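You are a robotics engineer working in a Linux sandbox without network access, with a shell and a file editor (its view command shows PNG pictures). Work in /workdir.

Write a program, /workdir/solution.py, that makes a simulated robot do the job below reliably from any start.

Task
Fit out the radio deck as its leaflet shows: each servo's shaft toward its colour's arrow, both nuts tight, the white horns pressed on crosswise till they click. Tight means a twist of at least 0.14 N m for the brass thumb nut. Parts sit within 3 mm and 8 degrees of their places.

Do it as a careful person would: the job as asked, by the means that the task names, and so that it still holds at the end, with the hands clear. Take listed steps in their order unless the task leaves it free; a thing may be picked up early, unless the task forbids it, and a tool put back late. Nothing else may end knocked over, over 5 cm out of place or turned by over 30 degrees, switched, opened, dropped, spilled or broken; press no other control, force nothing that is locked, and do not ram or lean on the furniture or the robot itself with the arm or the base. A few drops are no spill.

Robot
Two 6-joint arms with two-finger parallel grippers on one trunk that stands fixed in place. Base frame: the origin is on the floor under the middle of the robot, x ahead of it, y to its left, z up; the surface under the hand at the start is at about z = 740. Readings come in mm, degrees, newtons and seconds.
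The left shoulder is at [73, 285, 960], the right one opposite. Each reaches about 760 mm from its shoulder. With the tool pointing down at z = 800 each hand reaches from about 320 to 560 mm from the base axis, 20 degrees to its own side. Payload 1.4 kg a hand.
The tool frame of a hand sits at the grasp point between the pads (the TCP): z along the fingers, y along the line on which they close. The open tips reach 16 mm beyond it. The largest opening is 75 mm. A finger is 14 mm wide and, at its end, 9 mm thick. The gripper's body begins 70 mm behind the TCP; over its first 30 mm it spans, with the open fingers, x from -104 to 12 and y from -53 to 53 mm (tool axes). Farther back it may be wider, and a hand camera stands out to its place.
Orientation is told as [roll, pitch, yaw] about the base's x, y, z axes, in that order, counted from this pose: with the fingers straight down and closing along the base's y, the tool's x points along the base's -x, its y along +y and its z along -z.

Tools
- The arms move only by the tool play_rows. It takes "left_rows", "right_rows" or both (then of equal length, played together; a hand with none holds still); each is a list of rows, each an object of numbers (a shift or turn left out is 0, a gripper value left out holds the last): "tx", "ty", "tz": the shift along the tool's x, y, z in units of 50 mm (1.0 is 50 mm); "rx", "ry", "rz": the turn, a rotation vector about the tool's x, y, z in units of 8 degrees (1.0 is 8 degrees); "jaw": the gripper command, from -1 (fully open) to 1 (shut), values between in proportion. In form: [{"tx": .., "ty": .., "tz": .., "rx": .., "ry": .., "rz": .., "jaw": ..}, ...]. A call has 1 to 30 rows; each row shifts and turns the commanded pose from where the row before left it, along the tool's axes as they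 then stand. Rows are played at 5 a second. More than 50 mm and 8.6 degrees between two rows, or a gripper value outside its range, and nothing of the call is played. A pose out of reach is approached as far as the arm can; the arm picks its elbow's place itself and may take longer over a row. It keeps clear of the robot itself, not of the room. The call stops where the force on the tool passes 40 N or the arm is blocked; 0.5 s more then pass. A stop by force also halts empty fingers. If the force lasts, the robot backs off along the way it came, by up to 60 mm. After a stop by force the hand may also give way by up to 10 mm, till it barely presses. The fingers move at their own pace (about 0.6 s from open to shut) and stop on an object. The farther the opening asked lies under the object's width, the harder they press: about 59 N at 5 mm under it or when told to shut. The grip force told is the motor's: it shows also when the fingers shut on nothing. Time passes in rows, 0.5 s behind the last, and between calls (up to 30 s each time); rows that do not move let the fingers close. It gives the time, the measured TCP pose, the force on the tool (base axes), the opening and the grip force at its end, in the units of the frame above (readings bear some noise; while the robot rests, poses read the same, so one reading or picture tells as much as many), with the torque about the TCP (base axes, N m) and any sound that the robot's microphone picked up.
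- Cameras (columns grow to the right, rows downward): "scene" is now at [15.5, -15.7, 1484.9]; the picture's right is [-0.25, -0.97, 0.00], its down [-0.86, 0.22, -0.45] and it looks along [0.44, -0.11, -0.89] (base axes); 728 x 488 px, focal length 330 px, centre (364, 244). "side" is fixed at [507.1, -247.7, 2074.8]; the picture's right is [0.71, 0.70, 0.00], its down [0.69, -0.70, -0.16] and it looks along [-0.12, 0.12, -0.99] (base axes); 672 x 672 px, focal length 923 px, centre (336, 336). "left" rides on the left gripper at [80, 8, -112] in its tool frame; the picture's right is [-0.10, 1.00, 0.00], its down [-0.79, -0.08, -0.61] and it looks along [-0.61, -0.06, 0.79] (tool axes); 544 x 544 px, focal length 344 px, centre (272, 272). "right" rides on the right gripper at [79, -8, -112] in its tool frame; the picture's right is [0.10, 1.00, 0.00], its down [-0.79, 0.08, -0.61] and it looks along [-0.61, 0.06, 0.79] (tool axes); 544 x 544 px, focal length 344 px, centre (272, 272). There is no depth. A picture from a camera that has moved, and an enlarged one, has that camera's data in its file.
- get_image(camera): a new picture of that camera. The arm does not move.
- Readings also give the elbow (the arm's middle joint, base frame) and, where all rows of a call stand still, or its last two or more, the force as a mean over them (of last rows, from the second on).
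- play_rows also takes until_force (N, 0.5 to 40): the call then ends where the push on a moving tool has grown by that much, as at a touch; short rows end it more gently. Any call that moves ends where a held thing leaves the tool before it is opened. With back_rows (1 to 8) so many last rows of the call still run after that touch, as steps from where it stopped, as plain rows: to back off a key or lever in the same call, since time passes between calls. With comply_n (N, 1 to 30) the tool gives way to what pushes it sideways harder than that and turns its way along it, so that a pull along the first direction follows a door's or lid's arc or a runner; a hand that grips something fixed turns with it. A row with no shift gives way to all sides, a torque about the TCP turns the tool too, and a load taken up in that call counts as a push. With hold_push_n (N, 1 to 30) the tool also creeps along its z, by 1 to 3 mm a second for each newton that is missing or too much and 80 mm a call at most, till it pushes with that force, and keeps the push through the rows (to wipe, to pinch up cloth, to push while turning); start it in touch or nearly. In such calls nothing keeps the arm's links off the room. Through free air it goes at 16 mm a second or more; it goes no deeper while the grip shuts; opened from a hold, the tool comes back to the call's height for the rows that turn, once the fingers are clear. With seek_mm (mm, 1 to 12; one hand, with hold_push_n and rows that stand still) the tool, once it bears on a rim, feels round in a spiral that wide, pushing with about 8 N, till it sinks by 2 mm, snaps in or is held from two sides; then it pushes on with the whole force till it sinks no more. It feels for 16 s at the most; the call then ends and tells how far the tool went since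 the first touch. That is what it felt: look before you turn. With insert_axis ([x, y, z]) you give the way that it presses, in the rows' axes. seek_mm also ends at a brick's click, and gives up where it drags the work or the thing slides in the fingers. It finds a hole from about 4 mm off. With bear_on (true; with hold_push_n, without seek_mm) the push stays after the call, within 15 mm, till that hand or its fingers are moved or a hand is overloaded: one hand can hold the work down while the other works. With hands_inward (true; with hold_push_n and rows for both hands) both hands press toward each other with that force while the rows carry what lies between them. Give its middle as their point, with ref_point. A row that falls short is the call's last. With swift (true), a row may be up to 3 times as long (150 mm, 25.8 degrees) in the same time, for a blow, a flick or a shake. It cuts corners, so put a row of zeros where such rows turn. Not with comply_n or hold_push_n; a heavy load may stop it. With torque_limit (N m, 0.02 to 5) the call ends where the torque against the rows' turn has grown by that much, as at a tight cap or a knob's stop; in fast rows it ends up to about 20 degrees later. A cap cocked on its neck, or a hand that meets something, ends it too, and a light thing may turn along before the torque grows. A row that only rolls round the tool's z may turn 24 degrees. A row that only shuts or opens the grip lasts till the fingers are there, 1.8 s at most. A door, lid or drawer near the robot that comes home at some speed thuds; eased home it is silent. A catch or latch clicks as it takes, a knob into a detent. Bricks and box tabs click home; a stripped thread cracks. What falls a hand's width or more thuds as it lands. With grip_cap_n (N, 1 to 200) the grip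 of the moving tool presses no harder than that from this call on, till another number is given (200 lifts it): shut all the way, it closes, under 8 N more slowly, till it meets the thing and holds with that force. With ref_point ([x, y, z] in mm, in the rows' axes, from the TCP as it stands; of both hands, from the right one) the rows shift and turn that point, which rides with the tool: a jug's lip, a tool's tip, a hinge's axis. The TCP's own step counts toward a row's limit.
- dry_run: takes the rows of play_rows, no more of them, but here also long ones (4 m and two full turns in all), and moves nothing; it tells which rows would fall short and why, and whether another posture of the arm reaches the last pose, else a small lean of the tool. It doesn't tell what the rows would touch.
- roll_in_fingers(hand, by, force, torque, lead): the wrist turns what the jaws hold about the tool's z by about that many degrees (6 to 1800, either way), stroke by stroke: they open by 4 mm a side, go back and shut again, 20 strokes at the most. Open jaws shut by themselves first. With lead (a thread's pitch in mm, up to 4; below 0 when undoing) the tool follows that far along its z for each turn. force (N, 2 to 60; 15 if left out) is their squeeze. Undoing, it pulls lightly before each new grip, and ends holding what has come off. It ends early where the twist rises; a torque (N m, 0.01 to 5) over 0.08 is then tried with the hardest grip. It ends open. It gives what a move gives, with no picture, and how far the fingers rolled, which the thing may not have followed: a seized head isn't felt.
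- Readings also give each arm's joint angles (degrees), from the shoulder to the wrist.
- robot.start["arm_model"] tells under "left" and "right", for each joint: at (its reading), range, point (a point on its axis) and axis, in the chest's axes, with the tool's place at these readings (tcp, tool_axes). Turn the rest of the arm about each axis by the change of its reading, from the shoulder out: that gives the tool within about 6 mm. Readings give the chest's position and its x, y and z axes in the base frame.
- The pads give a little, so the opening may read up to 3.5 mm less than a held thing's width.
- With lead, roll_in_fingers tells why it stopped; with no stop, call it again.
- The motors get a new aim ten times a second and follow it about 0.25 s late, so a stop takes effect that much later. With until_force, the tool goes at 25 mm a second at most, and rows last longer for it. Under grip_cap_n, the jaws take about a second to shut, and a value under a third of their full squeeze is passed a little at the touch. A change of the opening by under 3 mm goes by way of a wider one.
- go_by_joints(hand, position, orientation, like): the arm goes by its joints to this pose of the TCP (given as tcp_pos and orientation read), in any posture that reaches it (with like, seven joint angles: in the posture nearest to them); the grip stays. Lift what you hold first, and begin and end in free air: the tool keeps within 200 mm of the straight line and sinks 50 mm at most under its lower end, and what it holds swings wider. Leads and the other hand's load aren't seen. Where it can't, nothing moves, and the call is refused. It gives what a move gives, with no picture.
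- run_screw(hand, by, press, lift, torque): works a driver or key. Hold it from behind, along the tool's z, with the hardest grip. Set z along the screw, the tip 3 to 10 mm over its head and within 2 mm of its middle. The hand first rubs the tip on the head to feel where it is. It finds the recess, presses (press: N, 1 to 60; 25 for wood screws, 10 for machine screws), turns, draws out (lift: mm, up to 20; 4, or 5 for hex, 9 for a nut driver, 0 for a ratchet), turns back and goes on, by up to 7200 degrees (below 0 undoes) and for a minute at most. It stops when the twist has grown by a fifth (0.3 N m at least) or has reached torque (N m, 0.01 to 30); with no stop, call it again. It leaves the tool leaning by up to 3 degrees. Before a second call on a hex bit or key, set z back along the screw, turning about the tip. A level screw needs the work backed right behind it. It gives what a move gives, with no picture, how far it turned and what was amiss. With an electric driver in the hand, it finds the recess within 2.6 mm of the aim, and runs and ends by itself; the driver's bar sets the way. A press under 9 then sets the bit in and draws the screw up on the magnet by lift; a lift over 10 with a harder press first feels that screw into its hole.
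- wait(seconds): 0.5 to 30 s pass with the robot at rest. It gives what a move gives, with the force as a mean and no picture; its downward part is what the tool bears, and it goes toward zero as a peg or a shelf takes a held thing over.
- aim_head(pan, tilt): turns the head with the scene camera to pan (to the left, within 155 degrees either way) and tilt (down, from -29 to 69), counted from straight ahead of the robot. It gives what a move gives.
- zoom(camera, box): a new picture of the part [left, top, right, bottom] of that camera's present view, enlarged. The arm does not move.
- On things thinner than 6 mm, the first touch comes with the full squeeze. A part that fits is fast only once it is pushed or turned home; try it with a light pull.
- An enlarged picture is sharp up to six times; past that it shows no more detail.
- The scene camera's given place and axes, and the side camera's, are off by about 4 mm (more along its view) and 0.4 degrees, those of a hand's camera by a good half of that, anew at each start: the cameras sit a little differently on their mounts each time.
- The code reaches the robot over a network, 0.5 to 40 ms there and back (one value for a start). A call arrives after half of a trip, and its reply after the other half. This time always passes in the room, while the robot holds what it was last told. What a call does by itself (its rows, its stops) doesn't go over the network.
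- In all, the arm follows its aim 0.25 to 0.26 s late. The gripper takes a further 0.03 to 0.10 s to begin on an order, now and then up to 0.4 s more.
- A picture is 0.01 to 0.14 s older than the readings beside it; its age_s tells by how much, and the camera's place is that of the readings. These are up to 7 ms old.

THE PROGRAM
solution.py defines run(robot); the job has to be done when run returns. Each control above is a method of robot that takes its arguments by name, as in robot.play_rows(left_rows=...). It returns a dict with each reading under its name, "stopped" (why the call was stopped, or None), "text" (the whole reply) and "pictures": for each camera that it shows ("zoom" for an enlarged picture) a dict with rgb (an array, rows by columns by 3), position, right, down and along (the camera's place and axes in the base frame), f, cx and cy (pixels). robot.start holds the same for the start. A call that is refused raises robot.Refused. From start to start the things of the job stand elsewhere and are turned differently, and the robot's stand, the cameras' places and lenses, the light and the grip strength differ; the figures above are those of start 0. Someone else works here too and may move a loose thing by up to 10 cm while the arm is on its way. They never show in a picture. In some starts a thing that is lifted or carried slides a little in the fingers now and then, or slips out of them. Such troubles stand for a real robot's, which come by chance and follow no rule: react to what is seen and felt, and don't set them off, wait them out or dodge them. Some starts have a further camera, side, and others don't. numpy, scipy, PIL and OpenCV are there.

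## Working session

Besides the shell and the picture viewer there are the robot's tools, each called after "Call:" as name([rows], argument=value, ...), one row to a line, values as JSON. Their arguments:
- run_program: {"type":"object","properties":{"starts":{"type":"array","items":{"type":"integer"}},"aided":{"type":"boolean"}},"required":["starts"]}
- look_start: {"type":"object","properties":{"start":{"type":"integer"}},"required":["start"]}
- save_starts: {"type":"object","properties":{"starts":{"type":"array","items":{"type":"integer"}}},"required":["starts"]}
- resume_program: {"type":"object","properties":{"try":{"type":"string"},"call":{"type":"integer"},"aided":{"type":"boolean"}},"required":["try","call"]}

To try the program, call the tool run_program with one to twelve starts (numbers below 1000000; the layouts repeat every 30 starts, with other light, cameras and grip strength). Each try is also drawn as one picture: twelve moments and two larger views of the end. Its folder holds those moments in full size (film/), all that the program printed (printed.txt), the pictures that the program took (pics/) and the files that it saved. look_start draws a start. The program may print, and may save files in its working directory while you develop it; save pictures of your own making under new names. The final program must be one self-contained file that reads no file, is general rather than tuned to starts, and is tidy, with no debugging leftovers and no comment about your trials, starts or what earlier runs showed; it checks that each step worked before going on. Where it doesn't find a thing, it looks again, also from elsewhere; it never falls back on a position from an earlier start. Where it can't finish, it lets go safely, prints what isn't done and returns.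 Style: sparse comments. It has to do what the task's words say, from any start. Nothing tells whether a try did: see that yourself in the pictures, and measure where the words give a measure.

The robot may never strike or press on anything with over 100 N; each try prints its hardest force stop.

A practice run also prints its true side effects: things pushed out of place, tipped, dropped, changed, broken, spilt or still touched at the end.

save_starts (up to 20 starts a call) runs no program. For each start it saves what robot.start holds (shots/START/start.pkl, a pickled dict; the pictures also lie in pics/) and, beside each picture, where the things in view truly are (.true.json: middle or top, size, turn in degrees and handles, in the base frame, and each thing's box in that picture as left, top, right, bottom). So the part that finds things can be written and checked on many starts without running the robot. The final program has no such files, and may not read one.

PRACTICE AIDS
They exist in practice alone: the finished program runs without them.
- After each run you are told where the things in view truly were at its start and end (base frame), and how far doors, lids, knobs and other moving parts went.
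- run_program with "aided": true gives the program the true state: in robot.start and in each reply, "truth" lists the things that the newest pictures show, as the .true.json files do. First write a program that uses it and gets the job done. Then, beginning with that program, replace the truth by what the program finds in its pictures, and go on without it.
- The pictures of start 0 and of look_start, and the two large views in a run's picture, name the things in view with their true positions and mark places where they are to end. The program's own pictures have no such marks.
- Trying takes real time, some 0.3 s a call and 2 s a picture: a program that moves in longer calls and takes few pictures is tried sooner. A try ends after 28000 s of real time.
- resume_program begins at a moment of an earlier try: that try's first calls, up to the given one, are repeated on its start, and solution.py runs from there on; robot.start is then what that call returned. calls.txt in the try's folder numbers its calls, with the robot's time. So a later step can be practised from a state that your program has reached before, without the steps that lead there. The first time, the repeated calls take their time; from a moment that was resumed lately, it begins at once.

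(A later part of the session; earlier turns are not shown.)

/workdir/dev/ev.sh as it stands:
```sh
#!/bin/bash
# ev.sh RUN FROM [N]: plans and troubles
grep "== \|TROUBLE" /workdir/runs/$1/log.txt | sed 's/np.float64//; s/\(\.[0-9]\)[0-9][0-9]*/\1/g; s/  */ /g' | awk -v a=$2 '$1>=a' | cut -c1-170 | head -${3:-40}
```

```bash
cd /workdir; cat src/j_hands.py src/k_job.py
```

```text
# ---------------------------------------------------------------- taking and bringing

class Hands(Eyes):
    def approach(self, arm, part, T, opening):
        """Brings the hand to just over its pose T at a part, and gives that pose put right by two looks."""
        planned, middle, rise = part.pose, part.kind.shape[0].middle, part.kind.height(part.pose) + 8
        bearable = max(12, self.strain(arm, T, opening, self.obstacles(part, *self.riders(part))))

        def at(pose):
            return flat(*apply(pose, middle), yaw_of(pose @ inv(planned))) @ shifted(T, -apply(planned, middle))

        self.travel(arm, raised(T, rise + 12), opening)
        near = [other for other in self.loose() if other is not part and norm(other.middle - part.middle) < other.kind.radius + 55]
        first = self.see_part(arm, part, planned, 20, near)
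        if self.strain(arm, at(part.pose), opening, self.obstacles(part), slack=4) > bearable:
            raise Trouble(f"there is less room at the {part.kind.name} than it seemed")
        arm.nudge(raised(at(first), rise), 6)
        seen = self.see_part(arm, part, first, 7)
        if norm(seen[:2, 3] - first[:2, 3]) > 4:
            raise Trouble(f"the {part.kind.name} has moved")
        arm.nudge(raised(at(seen), 6), 6)
        return at(seen)

    def take(self, part, arm, grasp, opening):
        self.learn(arm)
        self.failed.append(part.pose @ grasp.entry)
        T = self.approach(arm, part, part.pose @ grasp.entry, opening)
        if arm.lower(raised(T, -4 * grasp.grazing)) > 5 + 4 * grasp.grazing:
            raise Trouble(f"the fingers do not get down beside the {part.kind.name}")
        print('  at', offset(inv(T) @ arm.pose))
        arm.grip(0, grip_cap_n=20 if grasp.grazing else 200)
        if not grasp.width - 4 < arm.width < grasp.span + 2:
            raise Trouble(f"the fingers did not close on the {part.kind.name}")
        arm.part, arm.held, arm.grasp = part, inv(grasp.tool), grasp
        arm.follow(between(arm.pose, raised(T, 20), 7))
        self.see_held(arm, guesses=[] if grasp.plain else [inv(grasp.entry)])
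        self.failed.pop()
        print('  held', arm.width, offset(grasp.tool @ arm.held))

    @staticmethod
    def let_go(arm, play=6):
        arm.relax()
        arm.grip(arm.width + 1.5 + play)
        arm.part, T = None, arm.pose
        backward = abs(T[2, 1]) > 0.25 or tilt_of(T @ arm.held) > 12
        arm.follow(between(T, shifted(T, -25 * (T[:3, 2] if backward else -Z)), 9))

    def set_down(self, arm, pose, blind=False):
        part, obstacles = arm.part, self.obstacles(arm.part)

        def tool():
            T = pose @ inv(arm.held)
            return T if self.strain(arm, T, arm.width + 8, obstacles, slack=2) < 12 else pose @ arm.grasp.tool

        self.travel(arm, raised(tool(), 16))
        if not blind:
            self.see_held(arm)
        T = tool()
        arm.nudge(raised(T, 7), 5)
        arm.lower(raised(T, -10 if part.kind.foot(pose) < TABLE + 4 else -1.5), 8.5)
        now = arm.pose @ arm.held
        part.pose = part.kind.laid(part.kind.settled(now[:3, :3]), np.r_[apply(now, part.kind.shape[0].middle)[:2], TABLE])
        if tilt_of(now) > 12:
            self.forget(part)
        self.let_go(arm, 10)

    def align(self, arm, goal):
        """Brings the held part to a goal given in the deck's frame; gives the deck's pose as seen from there."""
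        for attempt in range(4):
            arm.part.pose = arm.pose @ arm.held
            view = arm.look(around(self.deck @ goal, [(0, 0, -5), (0, 0, 25)], 45))
            self.see_held(arm, view)
            D = self.see_deck(arm, view, 4.0)
            miss = offset(inv(D @ goal) @ arm.part.pose)
            print('  miss', miss)
            if norm(miss[:2]) < 1.6 and norm(miss[3:]) < 1.5 or attempt == 3:
                return D
            T = D @ goal @ inv(arm.held)
            arm.nudge(T)
            arm.settle(T, 0.8, 2)

    @staticmethod
    def enter(arm, T, rim, deep):
        """Lowers the tool toward T till it is that deep under the rim; gives False if it lands on the rim."""
        for _ in range(30):
            height, aside = arm.pose[2, 3] - T[2, 3], norm(arm.pose[:2, 3] - T[:2, 3])
            print('    enter', offset(inv(T @ arm.held) @ arm.pose @ arm.held), arm.aim[:3, 3] - arm.read[:3, 3])
            arm.check_hold()
            if height < rim - deep or arm.clicked:
                return True
            if arm.lead > (9 if height < rim + 2.5 else 12):
                break
            wait = aside > 0.8 and rim + 0.8 < height < rim + 3.5
            arm.creep(T, 0.0 if wait else (1.2 if height < rim + 5 else 2.0) + max(0, 1.5 - arm.lead), 13)
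        return False

    def insert(self, arm, goal, rim, deep):
        """Sets the held part into its place, trying a little to each side; gives the place as seen."""
        self.travel(arm, raised(self.deck @ goal @ inv(arm.held), rim + 8))
        arm.clicked = False
        for attempt in range(12):
            if attempt % 2 == 0:
                seat = self.align(arm, raised(goal, rim + 4)) @ goal
            radius = 0.7 * np.sqrt(max(0, attempt - 1))
            T = shifted(seat @ inv(arm.held), (radius * np.cos(2.4 * attempt), radius * np.sin(2.4 * attempt), 0))
            if self.enter(arm, T, rim, deep):
                return seat
            arm.move(raised(T, rim + 7), mm=4)
        raise Trouble(f"the {arm.part.kind.name} does not go in")

    @staticmethod
    def press(arm, seat, most, till=lambda height: height < 0.7):
        """Pushes the held part on down the way it has entered, with a lead of so many mm at most; gives its height."""
        height = lambda: (arm.pose @ arm.held)[2, 3] - seat[2, 3]
        if not till(height()):
            arm.play(between(arm.aim, raised(arm.read, -height() - 1), 3))
        while arm.lead < most and arm.push < 20 and height() > -3 and not till(height()) and arm.play([raised(arm.aim, -2.5)]):
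            print('    press', offset(inv(seat) @ arm.pose @ arm.held), arm.lead, arm.push)
            if norm((arm.pose @ arm.held - seat)[:2, 3]) > 3.8:
                raise Trouble(f"the {arm.part.kind.name} has slid off its place")
        return height()

    def snap(self, arm, seat):
        """Presses a horn till it clicks: as it is held, and if it binds in that hold, with the shut fingertips."""
        if self.press(arm, seat, 20, lambda height: arm.clicked) < 3.5 and not arm.clicked:
            arm.part.pose = seat
            self.let_go(arm)
            if not arm.clicked:
                T = fingertips(apply(seat, 9.5 * Z), arm.pose[:3, :3])
                arm.grip(0)
                arm.nudge(raised(T, 6), 6)
                arm.lower(raised(T, -10), 25)
        if not arm.clicked:
            raise Trouble("the horn does not click")

    def see_fitted(self, arm, place, height=0.0):
        """Gives how the part lies from its place, by what one picture shows of both."""
        part, goal = place.part, place.pose
        view = arm.look(around(self.deck @ goal, place.kind.corners, 35))
        seat = self.see_deck(arm, view, 4.0) @ goal
        guess = raised(seat, height)
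        sigma = (0.4, 0.4, 3, 1, 1, 1) if place.kind is NUT else (1.5, 1.5, 1.5, 1.5, 1.5, 3)
        pose, found, _ = sight(view, place.kind.shape, guess, sigma, 3.5,
                               self.screens(view, part) + [(DECK[1:2], inv(view.pose) @ seat @ inv(goal))])
        print('  fitted', place.name, found, offset(inv(seat) @ pose))
        return (offset(inv(seat) @ pose) if found > (0.45 if place.kind is NUT else 0.6) else None), seat


# ---------------------------------------------------------------- the job

NUT_OPENING, PITCH = 34.0, 0.8
PATIENCE = 3600  # s; after that a step gets three tries only
TIGHT = 0.32  # N m as read: the leaflet's 0.14, and the wrist's friction with some to spare


def briskly(T):
    """Degrees a row at which the arm still follows a turn about the upright through its fingertips."""
    return np.clip(380 / (norm((T[:3, :3] @ TOOL)[:2]) + 1), 3, 7.6)


def nearest(path, T):
    return int(np.argmin([norm(offset(inv(P) @ T)[3:]) for P in path]))


def sits(kind, miss):
    """Whether a part that was seen so far from its place is in it; a nut may still be high on its stud."""
    return miss is not None and norm(miss[:2]) < 2.4 and (
        kind is NUT or abs(miss[2]) < 2.3 + (kind is HORN) and norm(miss[3:]) < 6.5)


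class Job(Hands):
    def __init__(self, robot):
        super().__init__(robot)
        self.places, self.troubled = places(), False

    def goals(self, kind):
        """The poses that the next part of this kind may end in."""
        place = next(place for place in self.places if place.kind is kind and place.part is None)
        return [self.deck @ place.pose @ flat(yaw=yaw) for yaw in range(0, 360, kind.period)]

    def relay(self, part, way, pose):
        print('== relay', part.kind.name, way[0].hand, way[1].width, way[1].lean, way[1].plain, offset(part.pose), offset(pose))
        self.take(part, *way)
        self.set_down(way[0], pose)

    def make_room(self, part):
        """Moves a neighbour away if it lies on the part or makes it much harder to take."""
        cost, riders = self.plan_take(part)[0], self.riders(part)
        for other in riders or sorted(self.loose(), key=lambda other: norm(other.middle - part.middle))[1:4]:
            self.parts.remove(other)
            in_the_way = riders or norm(other.middle - part.middle) < 130 and self.plan_take(part)[0] < cost - 8
            self.parts.append(other)
            if in_the_way:
                more, way, pose = self.plan_relay(other, self.goals(other.kind))
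                if more < np.inf:
                    self.relay(other, way, pose)
                    if riders:
                        self.forget(part)
                    return True
        return False

    def fetch(self, kind):
        """Gets such a part into a hand, held so that it can go to its place; gives the arm and the goal."""
        goals = self.goals(kind)
        for relays in range(8):
            self.survey()
            loose = [part for part in self.loose() if part.kind is kind]
            loose = [part for part in loose if norm(part.middle - goals[0][:3, 3]) < 20] or loose
            if not loose:
                raise Impasse(f"no {kind.name} was found")
            cost, *way, part = cheapest([*self.plan_direct(part, goals), part] for part in loose)
            print('== plan', kind.name, cost, way and (way[0].hand, way[1].width, way[1].lean, way[2]), offset(part.pose))
            if self.riders(part) and self.make_room(part):
                continue
            if cost > 5:
                more, first, pose, other = cheapest([*self.plan_relay(part, goals), part] for part in loose)
                print('== by relay', more)
                if min(cost, more) > 12 and any(map(self.make_room, loose if more == np.inf else [other])):
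                    continue
                if more + 2 + 2 * relays < cost:
                    self.relay(other, first, pose)
                    continue
            if cost == np.inf:
                self.forget(part)
                raise Impasse(f"the {kind.name} cannot be reached")
            self.take(part, *way[:3])
            return way[0], inv(self.deck) @ way[3]
        raise Trouble(f"the {kind.name} could not be brought to hand")

    def put(self, place):
        """Brings a part to its place and leaves it there; gives the arm that did it."""
        kind = place.kind
        if kind in self.missing() and self.go_and_face(self.arms[0], (self.deck @ place.pose)[:3, 3]):
            miss = self.see_fitted(self.arms[0], place, place.height * (kind is NUT))[0]
            self.unfit(place, miss)
            if kind is not HORN and sits(kind, miss):
                return self.count_in(place, self.parts[-1], place.pose)
        arm, goal = self.fetch(kind)
        part, seat = arm.part, self.insert(arm, goal, place.rim, place.deep)
        if kind is NUT:
            self.start_nut(arm, seat)
        elif kind is HORN:
            self.snap(arm, seat)
        elif self.press(arm, seat, 12) > 3:
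            raise Trouble(f"the {place.name} sticks")
        self.count_in(place, part, goal)
        self.let_go(arm, 13 if kind is NUT else 6)
        return arm

    def count_in(self, place, part, goal):
        place.part, part.fitted, part.pose = part, True, self.deck @ goal

    def fit(self, place):
        """Puts a part in, and looks, from up to three sides, whether it sits."""
        arm, seen = self.put(place) if place.part is None else None, None
        for side in (None, *SIDES[:2]):
            if side is not None:
                arm = self.arms[0] if self.go_and_face(self.arms[0], place.part.middle, *side) else None
            miss = arm and self.see_fitted(arm, place)[0]
            seen, place.done = seen if miss is None else miss, sits(place.kind, miss)
            if place.done:
                return
        if place.kind is HORN:
            return print(f"The {place.name} has clicked, but was not seen to sit well.")
        self.unfit(place, seen)
        raise Trouble(f"the {place.name} does not sit in its place")

    def unfit(self, place, miss):
        """Counts the place as empty; a part that was seen there counts as lying loose."""
        if place.part is not None:
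            self.forget(place.part)
        if miss is not None:
            self.parts.append(Part(place.kind, place.kind.levelled(self.deck @ place.pose @ step(miss))))
        place.part = None

    def start_nut(self, arm, seat):
        """Presses the nut on its stud and turns it as far as the hold allows."""
        obstacles = self.obstacles(arm.part)
        path = [raised(seat, 0.5) @ flat(yaw=-yaw) @ inv(arm.held) for yaw in np.arange(0, 230, 7.5)]
        path = path[:2] + list(itertools.takewhile(lambda T: self.strain(arm, T, NUT_OPENING, obstacles) < 3, path[2:]))
        arm.play(between(arm.aim, arm.command(path[0]), 2))
        arm.play([arm.command(T) for T in paced(path, 20, 0.7 * briskly(path[0]))], torque_limit=0.3)

    def plan_strokes(self, nut):
        """The arm and the hand's poses about the nut that give the longest stroke."""
        obstacles, best = self.obstacles(nut), (0, None, None)
        for arm, lean in itertools.product(self.arms, (0, 10, 20, -10, 30, -20, 40, -30)):
            handicap = 1 + abs(lean) / 30 + (arm.hand == "left") / 2
            if 32 / handicap > best[0]:
                ring = [flat(yaw=-yaw) @ Grasp(frame(), 21.4, 3, 7, lean=lean).tool for yaw in np.arange(0, 360, 7.5)]
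                free = [self.strain(arm, flat(*nut.pose[:3, 3]) @ T, NUT_OPENING, obstacles) < 1.5 for T in ring]
                for _, run in itertools.groupby(zip(free * 2, ring * 2), key=lambda pair: pair[0]):
                    stroke = [T for ok, T in run if ok]
                    if len(stroke) > 2 and len(stroke) / handicap > best[0]:
                        best = len(stroke) / handicap, arm, stroke
        if best[1] is None:
            raise Trouble("no hand can turn the nut")
        return best[1:]

    def screw(self, place, tight):
        """Runs a nut down stroke by stroke: till it is tight, or else till it nearly touches the strap."""
        if place.part is None:
            self.put(place)
        arm, stroke = self.plan_strokes(place.part)
        print('== strokes', arm.hand, len(stroke), tilt_of(stroke[0]))
        self.learn(arm)
        nut, resists, place.done = flat(*place.part.pose[:3, 3] + place.height * Z), place.done, False
        self.travel(arm, raised(nut @ stroke[0], 20), NUT_OPENING)
        for count in range(10 + 550 // len(stroke)):
            miss, seat = self.see_fitted(arm, place, place.height)
            if sits(NUT, miss):
                place.height = miss[2]
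            if not tight and place.height < 1.2:
                break
            path = [flat(*apply(seat, place.height * Z)) @ T for T in stroke]
            careful = resists or place.height < 0.7
            self.pinch_nut(arm, place, path[0], careful)
            place.done = resists and self.wrench(arm, path) and place.height < 2.5
            if not place.done:
                turns = paced(path[nearest(path, arm.pose):], 20, 2 if careful else briskly(path[0]))
                resists = not arm.play([arm.command(T) for T in turns], torque_limit=0.25 if careful else 0.15)
            print('  stroke', careful, place.done, arm.stopped)
            arm.play([arm.read])
            arm.grip(NUT_OPENING)
            if place.done:
                break
            back = path[nearest(path, arm.pose)::-1]
            place.height -= PITCH * len(back) / 48
            arm.follow([raised(T, 3) for T in back[:1]] + paced([raised(T, 6) for T in back], 20, 1.3 * briskly(path[0])))
        else:
            raise Trouble(f"the {place.name} does not come tight")
        arm.follow(between(arm.pose, raised(arm.pose, 30), 12))

    def pinch_nut(self, arm, place, T, hard):
        arm.nudge(raised(T, 1), 5)
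        arm.settle(T, 1.0, 3)
        arm.grip(0, grip_cap_n=200 if hard else 40)
        if abs(arm.width - 20.5) > 2.5:
            if place.height > 2.5 or arm.width < 10:
                self.unfit(place, None)
            raise Trouble(f"the fingers did not close on the {place.name}")

    @staticmethod
    def wrench(arm, path):
        """Twists the nut a little at a time, and reads at rest whether it holds against that."""
        for T in paced(path[:5], 20, 2):
            before = arm.twist
            arm.play([arm.command(T)])
            print('    wrench', arm.twist, offset(inv(arm.read) @ arm.aim))
            if (before + arm.twist) / 2 > TIGHT:
                return True
        return False

    def plan_return(self, arm):
        """Where to put down what is held: upright if that can be, else slanted as it is, else with the hand plumb."""
        part, tool = arm.part, arm.grasp.tool[:3, :3]
        for R in (np.eye(3), arm.pose[:3, :3] @ tool.T, DOWN @ tool.T):
            onward = self.ways_on(part, part.kind.settled(R), self.goals(part.kind))
            pose = self.plan_rest(arm, part, arm.grasp, R, self.free_spots(part), onward)[1]
            if pose is not None:
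                return pose
        raise Trouble(f"there is no room to put the {part.kind.name} down")

    def recover(self):
        """Brings the hands up, and whatever they hold back to the table."""
        for arm in self.arms:
            part = arm.part
            if part is not None and arm.width > 4:
                arm.move(raised(arm.pose, 30), mm=10)
                self.set_down(arm, self.plan_return(arm), blind=True)
            elif not arm.parked:
                if part is not None:
                    part.pose, arm.part = arm.pose @ arm.held, None
                    self.forget(part)
                arm.grip(min(75, arm.width + 8))
                arm.move(above(arm.pose, CRUISE), mm=15)
        self.troubled = False
        if self.parts:
            self.relocate_deck()

    def persist(self, action, *arguments):
        """Tries a step again and again, clearing up after each failure."""
        self.failed, tries = [], 0
        while True:
            try:
                if self.troubled:
                    self.recover()
                return action(*arguments)
            except (Trouble, ValueError, self.robot.Refused) as trouble:
                print('TROUBLE', trouble if isinstance(trouble, Trouble) else traceback.format_exc())
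                print(f"Setback: {trouble}.")
                self.troubled = True
                tries += 6 if isinstance(trouble, Impasse) else 1
                if tries >= (18 if max(arm.time for arm in self.arms) < PATIENCE else 3):
                    raise Trouble(trouble) from trouble

    def work(self):
        self.persist(self.locate_deck)
        self.persist(self.learn, self.arms[0])
        self.persist(self.locate_holder)
        self.persist(self.survey)
        print('== room', offset(self.room), offset(self.deck), self.arms[0].errors)
        for place in self.places[:6]:
            self.persist(self.fit, place)
        first, second = self.places[6:8]
        # One nut alone would lever the strap up, so the first waits just above it.
        for place, tight in ((first, False), (second, True), (first, True), (second, True)):
            self.persist(self.screw, place, tight)
        for place in self.places[8:]:
            self.persist(self.fit, place)

    def withdraw(self):
        for arm in self.arms:
            self.persist(self.park, arm)


def run(robot):
    job = Job(robot)
    for stage in (job.work, job.withdraw):
        try:
            stage()
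        except Trouble as trouble:
            print("Stopped:", trouble)
    undone = [place.name for place in job.places if not place.done]
    print("Not done: " + ", ".join(undone) if undone else "The radio deck is fitted out.")
```

```bash
cd /workdir; cat src/e_arm.py src/d_kin.py; cat dev/dbg.py dev/final.sh dev/mk.sh dev/t40.py dev/t41.py
```

```text
# ---------------------------------------------------------------- one arm

class Trouble(Exception):
    """A step did not work."""


class Impasse(Trouble):
    """A step cannot even be begun."""


def bend(q, errors):
    """How far the links lie from their motors' readings: fixed offsets and the sag under their weight."""
    a, b, c = np.radians([q[1], q[1] + q[2] - CRANK, q[1] + q[2] + q[3]])
    levers = np.cumsum([140 * np.sin(c), FORE * np.sin(b), UPPER * np.sin(a)]) / (100, 250, 400)
    return errors[:6] + np.r_[0, errors[6:10] * np.r_[levers[::-1], np.sin(np.radians(q[4]))], 0]


def between(A, B, mm=35.0, degrees=7.0):
    """Evenly spaced poses from A to B, without A."""
    shift, spin = B[:3, 3] - A[:3, 3], offset(inv(A) @ B)[3:]
    n = int(max(1, np.ceil(norm(shift) / mm), np.ceil(norm(spin) / degrees)))
    return [frame(A[:3, 3] + shift * k / n, A[:3, :3] @ turn(spin, k / n)) for k in range(1, n + 1)]


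class Arm:
    """Poses are true ones, as far as they are known; only read and aim are in the motors' terms."""

    def __init__(self, robot, hand):
        self.robot, self.hand = robot, hand
        self.errors = np.zeros(10)
        self.sightings = []
        self.part = self.held = self.grasp = None
        self.parked = self.mounted = self.clicked = False
        self.adrift = True
        self.take(robot.start)
        self.aim = self.read
        self.camera = View(robot.start["pictures"][hand])
        self.mount = inv(self.read) @ self.camera.told

    def take(self, reply):
        get = lambda name: reply[f"{self.hand}_{name}"]
        R = Rotation.from_euler("xyz", get("orientation"), degrees=True).as_matrix()
        self.read = frame(get("tcp_pos"), R @ DOWN)
        self.q = joints(self.hand, self.read)
        self.time, self.angles, self.width = reply["time_s"], get("joint angles"), get("grip_width")
        self.push, self.twist = get("ft_force")[2], get("wrist_torque")[2]
        lines = reply.get("text", "").split("\n")
        self.stopped = reply.get("stopped") or any("out of reach" in line for line in lines)
        self.clicked |= any(line.startswith("heard") and ("snap" in line or "click" in line) for line in lines)

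    @property
    def pose(self):
        return forward(self.hand, self.q + bend(self.q, self.errors))

    @property
    def lead(self):
        """How far the aim lies under the tool: up to 5 mm in free air, then some 0.5 N for each mm."""
        return self.read[2, 3] - self.aim[2, 3]

    def command(self, T):
        true = q = joints(self.hand, T)
        for _ in range(2):
            q = true - bend(q, self.errors)
        return forward(self.hand, np.clip(q, LOWEST + (1, 1, -4, 1, 1, 1), HIGHEST - 1))

    def play(self, aims, opening=None, **options):
        """Plays motor poses; gives whether all of them ran."""
        aims = [T for A, B in zip([self.aim] + aims, aims) for T in between(A, B, 48, 8.4)]
        self.adrift |= len(aims) > 20
        for first in range(0, len(aims), 30):
            rows, aim = [], self.aim
            for T in aims[first:first + 30]:
                v, aim = offset(inv(aim) @ T) / (50, 50, 50, 8, 8, 8), T
                rows.append(dict(zip(("tx", "ty", "tz", "rx", "ry", "rz"), v.tolist())))
                if opening is not None:
                    rows[-1]["jaw"] = float(np.clip(1 - opening / 37.5, -1, 1))
            self.take(self.robot.play_rows(**{f"{self.hand}_rows": rows}, **options))
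            self.aim = aim
            if self.stopped:
                self.aim, self.adrift = self.read, True
                return False
        return True

    def sync(self):
        """After a stop or many rows the robot's own aim is not known exactly; this sets it anew."""
        if self.adrift:
            turned = Rotation.from_matrix(self.aim[:3, :3] @ DOWN).as_euler("xyz", degrees=True)
            with contextlib.suppress(self.robot.Refused):
                self.take(self.robot.go_by_joints(hand=self.hand, position=self.aim[:3, 3].tolist(),
                                                  orientation=turned.tolist(), like=list(self.angles)))
                self.adrift = False

    def follow(self, path, opening=None):
        """Goes through free air and comes to rest."""
        if not self.play([self.command(T) for T in path], opening):
            raise Trouble(f"the {self.hand} arm was stopped on its way")
        for _ in range(4):
            before = self.read
            self.play([self.aim])
            if norm(offset(inv(before) @ self.read)) < 1:
                break
        self.sync()

    def move(self, T, opening=None, mm=35.0, **options):
        return self.play(between(self.aim, self.command(T), mm), opening, **options)

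    def nudge(self, T, mm=10.0, **options):
        """Moves the aim by as much as the tool lies from T."""
        goal = self.command(T)
        aim = frame(self.aim[:3, 3] + goal[:3, 3] - self.read[:3, 3], self.aim[:3, :3] @ self.read[:3, :3].T @ goal[:3, :3])
        return self.play(between(self.aim, aim, mm), **options)

    def grip(self, opening, **options):
        self.play([self.aim], opening, **options)

    def settle(self, T, tolerance=0.5, tries=6, axes=np.eye(3)):
        """Works the tool to T against the joints' friction."""
        goal = self.command(T)
        for _ in range(tries):
            miss = goal[:3, 3] - self.read[:3, 3]
            spin = offset(inv(self.read) @ goal)[3:]
            if norm(axes @ miss) < tolerance and norm(spin) < tolerance:
                return True
            self.play([frame(self.aim[:3, 3] + 0.6 * miss, self.aim[:3, :3] @ turn(spin, 0.6))])
        return False

    def creep(self, T, down=1.5, lead=4.5):
        """A small step down that keeps the tool in line with T; lead bounds how hard it pushes."""
        goal, here = self.command(raised(T, self.pose[2, 3] - down - T[2, 3])), self.read[:3, 3]
        p = self.aim[:3, 3] + np.r_[0.5 * (goal[:2, 3] - here[:2]), -down]
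        R = self.aim[:3, :3] @ turn(offset(inv(self.read) @ goal)[3:], 0.5)
        R = self.read[:3, :3] @ turn(np.clip(offset(frame(R=self.read[:3, :3].T @ R))[3:], -1.5, 1.5), 1)
        self.play([frame(np.clip(p, here - (5, 5, lead), here + 5), R)])

    def lower(self, T, lead=10.0):
        """Creeps down to T, or till the tool rests on something; gives the height that is left."""
        for _ in range(25):
            height = self.pose[2, 3] - T[2, 3]
            if height < 0.7:
                break
            if self.lead > lead - 0.3:
                self.relax()
                break
            self.creep(T, np.clip(height + max(0, 2 - self.lead), 1.2, 3), lead)
        return self.pose[2, 3] - T[2, 3]

    def check_hold(self):
        if self.width < self.grasp.width - 6:
            raise Trouble(f"the {self.part.kind.name} has slipped out of the fingers")

    def relax(self):
        self.play([raised(self.read, -1)])

    def screens(self):
        tool = inv(self.mount)
        return [(FINGERS[side], tool @ flat(0, side * self.width / 2)) for side in (-1, 1)] + [(PALM, tool)]

    def look(self, points=None, least=150):
        """A picture from the hand, enlarged around the given points."""
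        camera = self.pose @ self.mount
        if points is None:
            picture = self.robot.get_image(camera=self.hand)["pictures"][self.hand]
        else:
            whole = self.camera
            uv = np.clip(whole.pixels(apply(inv(camera), points)), 0, whole.size)
            half = np.clip(np.ptp(uv, axis=0).max() + 30, least, whole.size.min()) / 2
            middle = np.clip((uv.min(0) + uv.max(0)) / 2, half, whole.size - half)
            box = np.r_[np.ceil(middle - half), np.floor(middle + half)]
            picture = self.robot.zoom(camera=self.hand, box=box.tolist())["pictures"]["zoom"]
        return View(picture, camera, self.screens())

    def find_mount(self):
        """Places the camera on the hand by where it sees the open fingertips."""
        shape = [Solid(solid.points + (0, side * 37.5, 0), solid.colour)
                 for side in (-1, 1) for solid in FINGERS[side]] + PALM
        view = self.look(apply(self.pose, [(0, -46, 16), (0, 46, 16), (-30, 0, -15)]))
        view.screens = []
        T, found, _ = fit_edges(view, shape, inv(self.mount), (2, 2, 2.5, 0.15, 0.15, 0.15), 5)
        if found > 0.75:
            self.mount = inv(T)
        return found > 0.75


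def calibrate(arm, deck, deck_too):
    """Fits the arm's errors, and if asked the deck's place, to its sightings of the deck and of the horn holder.

    Of the holder only this is known: it stands on the table, square to the robot."""
    spread = np.array([1, 1.5, 1.5, 1.5, 2.5, 2.5, 0.7, 0.7, 1, 0.7])
    noise = {True: np.diag([0.7, 0.7, 0.5, 0.15, 0.15, 0.15]) ** 2, False: np.diag([300, 300, 1, 0.5, 1, 0.15]) ** 2}
    weights = [np.linalg.cholesky(np.linalg.inv(np.linalg.inv(H + 1e-4 * np.eye(6)) + noise[holder is None])).T
               for _, _, H, holder in arm.sightings]

    def place(x):
        return flat(x[0], x[1], TABLE, x[2]) if deck_too else deck

    def misfit(x):
        return np.concatenate([x[3:] / spread] + [
            W @ offset(inv(forward(arm.hand, q + bend(q, x[3:])) @ arm.mount @ T) @ (place(x) if holder is None else holder))
            for (q, T, _, holder), W in zip(arm.sightings, weights)])

    x = np.r_[deck[:2, 3], yaw_of(deck), arm.errors]
    for loss in ("linear", "soft_l1"):
        x = least_squares(misfit, x, loss=loss, f_scale=2.0, max_nfev=10).x
    arm.errors = x[3:]
    return place(x)


# ---------------------------------------------------------------- arm geometry

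BASE = {"right": np.array([60.0, -300.0, 960.0]), "left": np.array([60.0, 300.0, 960.0])}
SHOULDER, UPPER, FORE, CRANK, WRIST = 20.0, 264.0, 252.3, 13.76, 73.9
TOOL = np.array([43.8, 0.0, 166.5])
LOWEST = np.array([-148, -88, CRANK + 12, -88, -88, -118])
HIGHEST = np.array([148, 118, 175, 88, 88, 118])


def links(hand, q):
    """Elbow, wrist and tool for joint angles counted as on the right arm, the fifth from its middle."""
    a, b = np.radians([q[1], q[1] + q[2] - CRANK])
    plane = turn((0, 0, 1), q[0])
    elbow = BASE[hand] + plane @ [SHOULDER + UPPER * np.sin(a), 0, UPPER * np.cos(a)]
    W = plane @ turn((0, 1, 0), q[1] + q[2] + q[3] - 180)
    wrist = elbow + plane @ [FORE * np.sin(b), 0, FORE * np.cos(b)] - WRIST * W[:, 2]
    R = W @ turn((1, 0, 0), -q[4]) @ turn((0, 0, 1), -q[5]) @ DOWN
    return elbow, frame(wrist, W), frame(wrist + R @ TOOL, R)


def forward(hand, q):
    return links(hand, q)[2]


def leeway(q):
    """Degrees to the nearest joint stop or to the stretched elbow; below zero out of reach."""
    return min((q - LOWEST).min(), (HIGHEST - q).min())


def joints(hand, T):
    """Joint angles for one pose or a stack of poses."""
    R = T[..., :3, :3]
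    w = T[..., :3, 3] - R @ TOOL - BASE[hand]
    q1 = np.arctan2(w[..., 1], w[..., 0])
    out = np.stack([np.cos(q1), np.sin(q1), 0 * q1], -1)
    side = np.stack([-np.sin(q1), np.cos(q1), 0 * q1], -1)
    z = R[..., 2]
    pitch = np.arctan2(-(z * out).sum(-1), -z[..., 2])
    q5 = -np.arcsin(np.clip((z * side).sum(-1), -1, 1))
    q6 = np.arctan2((R[..., 0] * side).sum(-1), (R[..., 1] * side).sum(-1))
    r = (w * out).sum(-1) - SHOULDER + WRIST * np.sin(pitch)
    h = w[..., 2] + WRIST * np.cos(pitch)
    bend = np.arccos(np.clip((r * r + h * h - UPPER ** 2 - FORE ** 2) / (2 * UPPER * FORE), -1, 1))
    q2 = np.arctan2(r, h) - np.arctan2(FORE * np.sin(bend), UPPER + FORE * np.cos(bend))
    q3 = bend + np.radians(CRANK)
    return np.degrees(np.stack([q1, q2, q3, np.pi + pitch - q2 - q3, q5, q6], -1))

# ======== debugging wrappers
import os,pickle,sys,time,traceback,builtins
np.set_printoptions(precision=1,suppress=True,linewidth=200)
os.makedirs('dbg',exist_ok=True); LOG=open('log.txt','w',buffering=1); CALLS=[0]
def log(*a): builtins.print(CALLS[0],*a,file=LOG)
def say(*a): builtins.print(*a); log(*a)
print=log
LOOKS=open('looks.pkl','wb'); DUMP=open('sights.pkl','wb')
SHAPES={'deck':DECK,'holder':HOLDER,'palm':PALM,'f-1':FINGERS[-1],'f1':FINGERS[1],**{k.name:k.shape for k in KINDS}}
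def shape_name(s): return next((n for n,x in SHAPES.items() if x[0] is s[0]),'?')
def dbg_draw(view,shape,T,found,screens=()):
    if not hasattr(view,'im'): view.im=view.rgb[:,:,::-1].copy(); view.k=0
    P,n,t=outline(view,shape,T,view.screens+list(screens),spacing=5)
    for u,v in view.pixels(apply(T,P)): cv2.circle(view.im,(int(round(u)),int(round(v))),0,(255,0,255),-1)
    view.k+=1; cv2.putText(view.im,'%.2f'%found,(500,14*view.k),0,0.45,(0,0,255),1)
    cv2.imwrite('dbg/%03d.jpg'%getattr(view,'call',0),view.im,[1,92])
_sight=sight
def sight(view,shape,guess,sigma,reach,screens=(),*a,**k):
    T,found,H=_sight(view,shape,guess,sigma,reach,screens,*a,**k)
    pickle.dump((getattr(view,'call',0),view.pose,view.f,view.centre,[(shape_name(a),b) for a,b in view.screens],shape_name(shape),guess,sigma,reach,[(shape_name(a),b) for a,b in screens],a,k,T,found),DUMP); DUMP.flush()
    dbg_draw(view,shape,inv(view.pose)@T,found,screens); log('  sight',shape_name(shape),'%.2f'%found,offset(inv(guess)@T))
    return T,found,H
_look=Arm.look
def look(self,*a,**k):
    v=_look(self,*a,**k); v.call=CALLS[0]; pickle.dump((v.call,self.hand,self.q,self.mount,self.errors),LOOKS); LOOKS.flush(); cv2.imwrite('dbg/%03d.jpg'%v.call,v.rgb[:,:,::-1],[1,92]); cv2.imwrite('dbg/r%03d.png'%v.call,v.rgb[:,:,::-1]); return v
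Arm.look=look
MOVES=open('moves.txt','w',buffering=1); _play=Arm.play
def play(self,aims,*a,**k):
    r=_play(self,aims,*a,**k); builtins.print(CALLS[0],self.hand[0],len(aims),self.pose[:3,3],'aim-read',self.aim[:3,3]-self.read[:3,3],offset(inv(self.read)@self.aim)[3:],'Fz',self.push,'Tz',self.twist,'w',self.width,file=MOVES); return r
Arm.play=play
SKIP=('time_s','left_','right_','chest','head pan','right joints','left joints')
class Spy:
    def __init__(s,robot): s.r=robot; s.start=robot.start; s.Refused=robot.Refused
    def __getattr__(s,name):
        def call(**k):
            if time.time()-T0>CUTOFF: raise KeyboardInterrupt('cut off')
            CALLS[0]+=1; r=getattr(s.r,name)(**k)
            if name not in('zoom','get_image'):
                h='left' if 'left_rows' in k or k.get('hand')=='left' else 'right'
                extra=[l for l in r['text'].split('\n') if not l.startswith(SKIP)]
                opts={a:(len(b) if a.endswith('rows') and isinstance(b,list) else b) for a,b in k.items()}
                if extra or len(opts)>1 or VERBOSE: log('   ',name,opts,r.get(h+'_tcp_pos'),r.get(h+'_orientation'),'F',r.get(h+'_ft_force'),'T',r.get(h+'_wrist_torque'),'w',r.get(h+'_grip_width'),r.get(h+'_gripper_force'),*extra)
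            return r
        return call
VERBOSE=False; T0=time.time(); CUTOFF=4300
def _known(B):
    k={'robot':B.robot}; k.update({'kind%d'%i:x for i,x in enumerate(KINDS)})
    k.update({'cls'+n:c for n,c in globals().items() if isinstance(c,type) and c.__module__==Arm.__module__}); return k
def save(B,extra=None):
    ids={id(v):k for k,v in _known(B).items()}
    class P(pickle.Pickler):
        def persistent_id(s,o): return ids.get(id(o))
    P(open('state_%d.pkl'%CALLS[0],'wb')).dump((B,CALLS[0],extra)); log('=== saved')
def restore(robot,path):
    class F: pass
    f=F(); f.robot=Spy(robot); k=_known(f)
    class U(pickle.Unpickler):
        def persistent_load(s,i): return k[i]
    B,CALLS[0],extra=U(open(path,'rb')).load(); return B
#!/bin/bash
cd /workdir; cat src/[a-y]_*.py | grep -vE "^\s*print\('" > solution.py; python -m py_compile solution.py && rm -rf __pycache__; grep -n "print(" solution.py
#!/bin/bash
cd /workdir; cat src/[a-y]_*.py "$@" > solution.py; python -m py_compile solution.py && rm -rf __pycache__
from t14 import *
for i in map(int,sys.argv[1:]):
    B=bench(i); B.parts=[]
    for pl in B.places[:8]:
        p=Part(pl.kind,B.deck@pl.pose); p.fitted=True; pl.part=p; B.parts.append(p)
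    nut=min((pl.part for pl in B.places[6:8]),key=lambda p:p.pose[0,3]); ob=B.obstacles(nut); arm=B.arms[0]
    print(i,nut.pose[:3,3].round())
    for opening in (34,28):
      for lean in (0,10,20,30,40,-10,-20,-30):
        s=''
        for yaw in np.arange(0,360,7.5):
            T=flat(*nut.pose[:3,3])@flat(yaw=-yaw)@Grasp(frame(),21.4,3,7,lean=lean).tool
            c=B.strain(arm,T,opening,ob); f,r=B.gaps(arm,raised(T,2),opening,ob)
            s+='#' if c<1.5 else '+' if c<6 else '.' if c<np.inf else 'j' if leeway(joints('right',T))<2 else 'f' if f<1.2 else 'r'
        print('  ',opening,'%3d'%lean,s)
from t14 import *
for a in sys.argv[1:]:
    i,name=a.split(':'); B=bench(int(i)); p=min((p for p in B.parts if p.kind.name==name),key=lambda p:p.pose[1,3])
    for pl in B.places:
        if pl.kind is p.kind: break
        o=next(o for o in B.parts if o.kind is pl.kind and not o.fitted); o.pose=B.deck@pl.pose; o.fitted=True
    B.parts=[o for o in B.parts if o.kind is not p.kind or o is p]
    print(a,offset(p.pose).round(),'wall',round(p.pose[1,3]-B.room[1,3]+345))
    arm=B.arms[0]; ob=B.obstacles(p); W=sorted(B.ways_to_take(arm,p,p.grasps,lambda:np.inf),key=lambda w:w[0]); seen={}
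    for c,g,o in W:
        k=(g.width,abs(g.roll),abs(g.skew),np.sign(g.lean))
        if k not in seen and len(seen)<8:
            seen[k]=1; T=p.pose@g.entry; print('   %.0f w%g lean %d roll %d along %d skew %d open %d yaw %.0f leeway %.0f gaps'%(c,g.width,g.lean,g.roll,g.along,g.skew,o,yaw_of(T@frame(R=DOWN)),leeway(joints('right',T))),np.round(B.gaps(arm,raised(T,2),o,ob)))
```

```bash
cd /workdir; grep -rh "dry_run" runs/025_*/log.txt 2>/dev/null | cut -c1-400 | awk 'NR%40==1' | head -8; ls runs | grep 025; grep -n "dry_run" -r dev/*.py | cut -c1-260 | head; grep -n "def learn" -A32 src/i_find.py; cat dev/t14.py | head -40
```

```text
025_start3
dev/e12.py:14:        try: r=robot.dry_run(right_rows=rows)
224:    def learn(self, arm):
225-        """Looks at the deck from several sides, to learn how far the arm lies from its readings."""
226-        if arm.mounted and len(arm.sightings) >= 3:
227-            return
228-        for side in SIDES:
229-            if self.go_and_face(arm, apply(self.deck, (0, 0, DECK_TOP)), *side):
230-                arm.mounted = arm.mounted or arm.find_mount()
231-                try:
232-                    self.see_deck(arm, arm.look(), 16 if len(arm.sightings) < 2 else 8)
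233-                    self.deck = calibrate(arm, self.deck, arm is self.arms[0] and not self.parts)
234-                except Trouble:
235-                    self.spot_deck(arm)
236-        if len(arm.sightings) < 2:
237-            raise Trouble(f"the {arm.hand} hand's camera does not find the deck")
238-
239-    def locate_holder(self):
240-        """The horn holder tells where the walls and the other fittings are."""
241-        arm = self.arms[0]
242-        for side, y in zip(SIDES * 2, itertools.cycle((0, -70, 70))):
243-            if not self.go_and_face(arm, self.deck[:3, 3] + (200, y, 0), *side, (220, 300)):
244-                continue
245-            view = arm.look()
246-            mask = colour_masks(view)["brown"] & ~covered(view, view.screens, 3)
247-            mask &= covered(view, [([block(130, 400, 0, 12)], inv(view.pose) @ flat(*self.deck[:3, 3] + (220, -10, 0)))], 0)
248-            for uv in blobs(mask, 130 * scale_at(view, TABLE), 0.08, 2):
249-                guess = flat(*view.ground(uv, TABLE + 12)[:2], TABLE)
250-                T, found, H = sight(view, HOLDER, guess, (5, 5, 2, 0.5, 0.5, 1.5), 60, spin=0)
251-                if found > 0.7 and in_sight(view, apply(T, wire(HOLDER[1]))) > 0.95:
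252-                    seen = inv(view.pose) @ T
253-                    arm.sightings.append((arm.q, seen, H, flat(*T[:2, 3], TABLE)))
254-                    self.deck = calibrate(arm, self.deck, True)
255-                    self.room = flat(*(arm.pose @ arm.mount @ seen)[:2, 3], TABLE)
256-                    return
from dv import *
from truth import layout
K={'red':SERVOS['red'],'green':SERVOS['green'],'yellow':SERVOS['yellow'],'battery':BATTERY,'receiver':RECEIVER,'strap':STRAP,'horn':HORN,'nut':NUT}
class Rb: pass
def bench(i):
    r=Rb(); r.start=pickle.load(open(f'/workdir/shots/{i}/start.pkl','rb')); B=Job(r); L=layout(i); B.room=flat(*L['holder'],740)
    for n,x,y,z,yaw,t in L['things']:
        if n=='deck': B.deck=flat(x,y,z,yaw)
        else: B.parts.append(Part(K[n],flat(x,y,z,yaw)))
    return B
def gs(a,g): return '%s%d/%d%s'%('L'*(a.hand=='left'),g.width,g.lean,'*'*(not g.plain))
if __name__=='__main__':
  for i in map(int,sys.argv[1:]):
    B=bench(i); out=[]; t0=time.time()
    for pl in B.places:
        kind=pl.kind; goals=B.goals(kind)
        c=[(B.plan_direct(p,goals),p) for p in B.parts if p.kind is kind and not p.fitted]
        if not c: continue
        d,p=min(c,key=lambda a:a[0][0])
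        if d[0]>5:
            (c2,way,P),p2=min(((B.plan_relay(p,goals),p) for _,p in c),key=lambda a:a[0][0])
            if c2+2<d[0]: p=p2
            if min(c2,d[0])>8: out.append('%s[d%.0f r%.0f %s]'%(kind.name[:3],d[0],c2,gs(*way[:2]) if way else ''))
        p.pose=goals[0]; p.fitted=True; pl.part=p
        if kind is NUT:
            try: a,s=B.plan_strokes(p); (len(s)<20 or a.hand=='left') and out.append('stroke %s %d'%(a.hand,len(s)))
            except Trouble as e: out.append(str(e))
    print(i,'%.0fs'%(time.time()-t0),', '.join(out),flush=True)
```

```bash
cd /workdir/dev; time python t40.py 23 29 3 | grep -v "^ *28"
```

```text
23 [ 194. -324.  814.]
   34   0 rrrrrfffffffffffffffjjjjjjjjjjjjffffffffffff+rrr
   34  10 rrrrffffffffffffffjjjjjjjjjjjjjjjjfffffffffffrrr
   34  20 rrrfffffffffffffjjjjjjjjjjjjjjjjjjjjffffffffffrr
   34  30 rfffffffffffffjjjjjjjjjjjjjjjjjjjjjjjfffffffffff
   34  40 jjjjjfffffffjjjjjjjjjjjjjjjjjjjjjjjjjjjjfffffffj
   34 -10 rrrrr.fffffffffffffffjjjjjjjjjjffffffffffff+#.rr
   34 -20 #######ffffffffffffffffjjjjjjfffffffffffff######
   34 -30 +++####+fffffffffffffjjjjjjjjjfffffffffff+++###+
29 [ 208. -241.  814.]
   34   0 .############+fjjjjjjjjjjjjjfffffff+######..r.rr
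   34  10 r.###########+jjjjjjjjjjjjjjjjffff+######.rrrrrr
   34  20 r.#####++++#jjjjjjjjjjjjjjjjjjj+######+++.rrrrrr
   34  30 r.##+fffffjjjjjjjjjjjjjjjjjjjjjjj####+ffffffrrrr
   34  40 rrfffffffjjjjjjjjjjjjjjjjjjjjjjjjjj##ffffffjjjjj
   34 -10 #############fffjjjjjjjjjjjfffffffff############
   34 -20 ###########+fffffjjjjjjjjjfffffffffff+##########
   34 -30 +++########+fffffjjjjjjjjjfffffffffff+####++###+
3 [ 222. -252.  814.]
   34   0 +##############+jjjjjjjjjjjjjf+#############++++
   34  10 r.############jjjjjjjjjjjjjjjj+###########+rrrrr
   34  20 rr##########+jjjjjjjjjjjjjjjjjjj##########.rrrrr
   34  30 rr#########jjjjjjjjjjjjjjjjjjjjjj+########.rrrrr
   34  40 rrrrrrrrrrjjjjjjjjjjjjjjjjjjjjjjjjj+##.rrrrrjjjj
   34 -10 ###############+fjjjjjjjjjjjfffff+##############
   34 -20 #############rffffjjjjjjjjjffffffffr############
   34 -30 ++#####++####fffffjjjjjjjjjfffffffff####++#####+
real	0m19.855s
user	0m19.661s
sys	0m0.316s
```

```bash
cd /workdir; cat dev/e12.py; ls runs/025_start3; grep -a -o "would fall short.\{0,260\}" runs/025_start3/* 2>/dev/null | head -4; head -c 1200 runs/025_start3/printed.txt; dev/ev.sh 032_start153 0 400 | tail -12 | cut -c1-200; grep -n "out of reach" runs/032_start153/log.txt | head -3 | cut -c1-600
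```

```text
def run(robot):
    arm=Arm(robot,'right'); rng=np.random.default_rng(0); out=[]
    obst=Obstacles(STAND,[])
    while len(out)<260:
        T=flat(rng.uniform(180,290),rng.uniform(-470,-30),rng.choice([760,830,890]),rng.uniform(-180,180))@frame(R=turn((0,1,0),-rng.uniform(-35,45))@DOWN)
        if leeway(joints('right',T))<2: continue
        g=min(obst.gaps('right',T,50))
        if not -5<g<45: continue
        S=shifted(T,(120,0,40))
        if leeway(joints('right',S))<2: continue
        q0,q1=arm.q,joints('right',S)
        path=[forward('right',q) for q in np.linspace(q0,q1,6)[1:]]+[T]
        rows=[dict(zip(("tx","ty","tz","rx","ry","rz"),(offset(inv(A)@B)/(50,50,50,8,8,8)).tolist())) for A,B in zip([arm.read]+path,path)]
        try: r=robot.dry_run(right_rows=rows)
        except robot.Refused as e: log('refused',e); continue
        if not out: log(r)
        out.append((T,g,r['text'])); log('%.0f'%g,r['text'][:200].replace('\n','|'))
    pickle.dump(out,open('dry.pkl','wb'))
calls.txt
dry.pkl
film.png
log.txt
looks.pkl
printed.txt
sights.pkl
solution.py
runs/025_start3/dry.pkl:would fall short: row 4, 5, 6 (row 4: the arm would meet the other arm; short by 58.0 mm and 23.0 degrees; no clear posture reaches the last pose from here)
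runs/025_start3/dry.pkl:would fall short: row 4, 5, 6 (row 4: the arm would meet the other arm; short by 30.0 mm and 3.0 degrees; no clear posture reaches the last pose from here)
runs/025_start3/dry.pkl:would fall short: row 6 (row 6: the arm would meet the other arm; short by 96.0 mm and 0.0 degrees; no clear posture reaches the last pose from here; it does with the tool turned by [14.0, 5.0, -3.0] degrees about the base axes)
runs/025_start3/dry.pkl:would fall short: row 4, 5, 6 (row 4: the arm would meet the other arm; short by 41.0 mm and 15.0 degrees; no clear posture reaches the last pose from here; it does with the tool turned by [28.0, -10.0, 1.0] degrees about the base axes)
1067 == strokes right 29 169.9
1075 TROUBLE the fingers did not close on the nut by the battery
1081 == strokes right 29 169.9
1089 TROUBLE the fingers did not close on the nut by the battery
1095 == strokes right 29 169.9
1103 TROUBLE the fingers did not close on the nut by the battery
1109 == strokes right 29 169.9
1117 TROUBLE the fingers did not close on the nut by the battery
1123 == strokes right 29 169.9
1131 TROUBLE the fingers did not close on the nut by the battery
1137 == strokes right 29 169.9
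1145 TROUBLE the fingers did not close on the nut by the battery
139:198     play_rows {'right_rows': 17} [198.6, -367.8, 867.7] [17.0, 0.9, 64.3] F [0.8, 0.4, 0.6] T [0.0, 0.03, -0.06] w 39.4 0.1 right hand out of reach, approached as far as the arm can: row 13 (row 13: the arm would meet the robot's body; short by 13.0 mm and 0.0 degrees)
146:202     play_rows {'right_rows': 8} [194.4, -380.5, 861.8] [26.6, 9.3, 68.5] F [-2.4, 1.1, -0.6] T [0.03, -0.03, 0.01] w 33.5 0.0 right hand out of reach, approached as far as the arm can: row 4 (row 4: the arm would meet the robot's body; short by 8.0 mm and 0.0 degrees)
156:210     play_rows {'right_rows': 6} [197.4, -367.2, 841.7] [17.6, 0.9, 64.3] F [1.2, -0.6, -1.9] T [-0.04, -0.01, 0.04] w 47.4 0.0 right hand out of reach, approached as far as the arm can: row 3 (row 3: the arm would meet the robot's body; short by 9.0 mm and 0.0 degrees)
```

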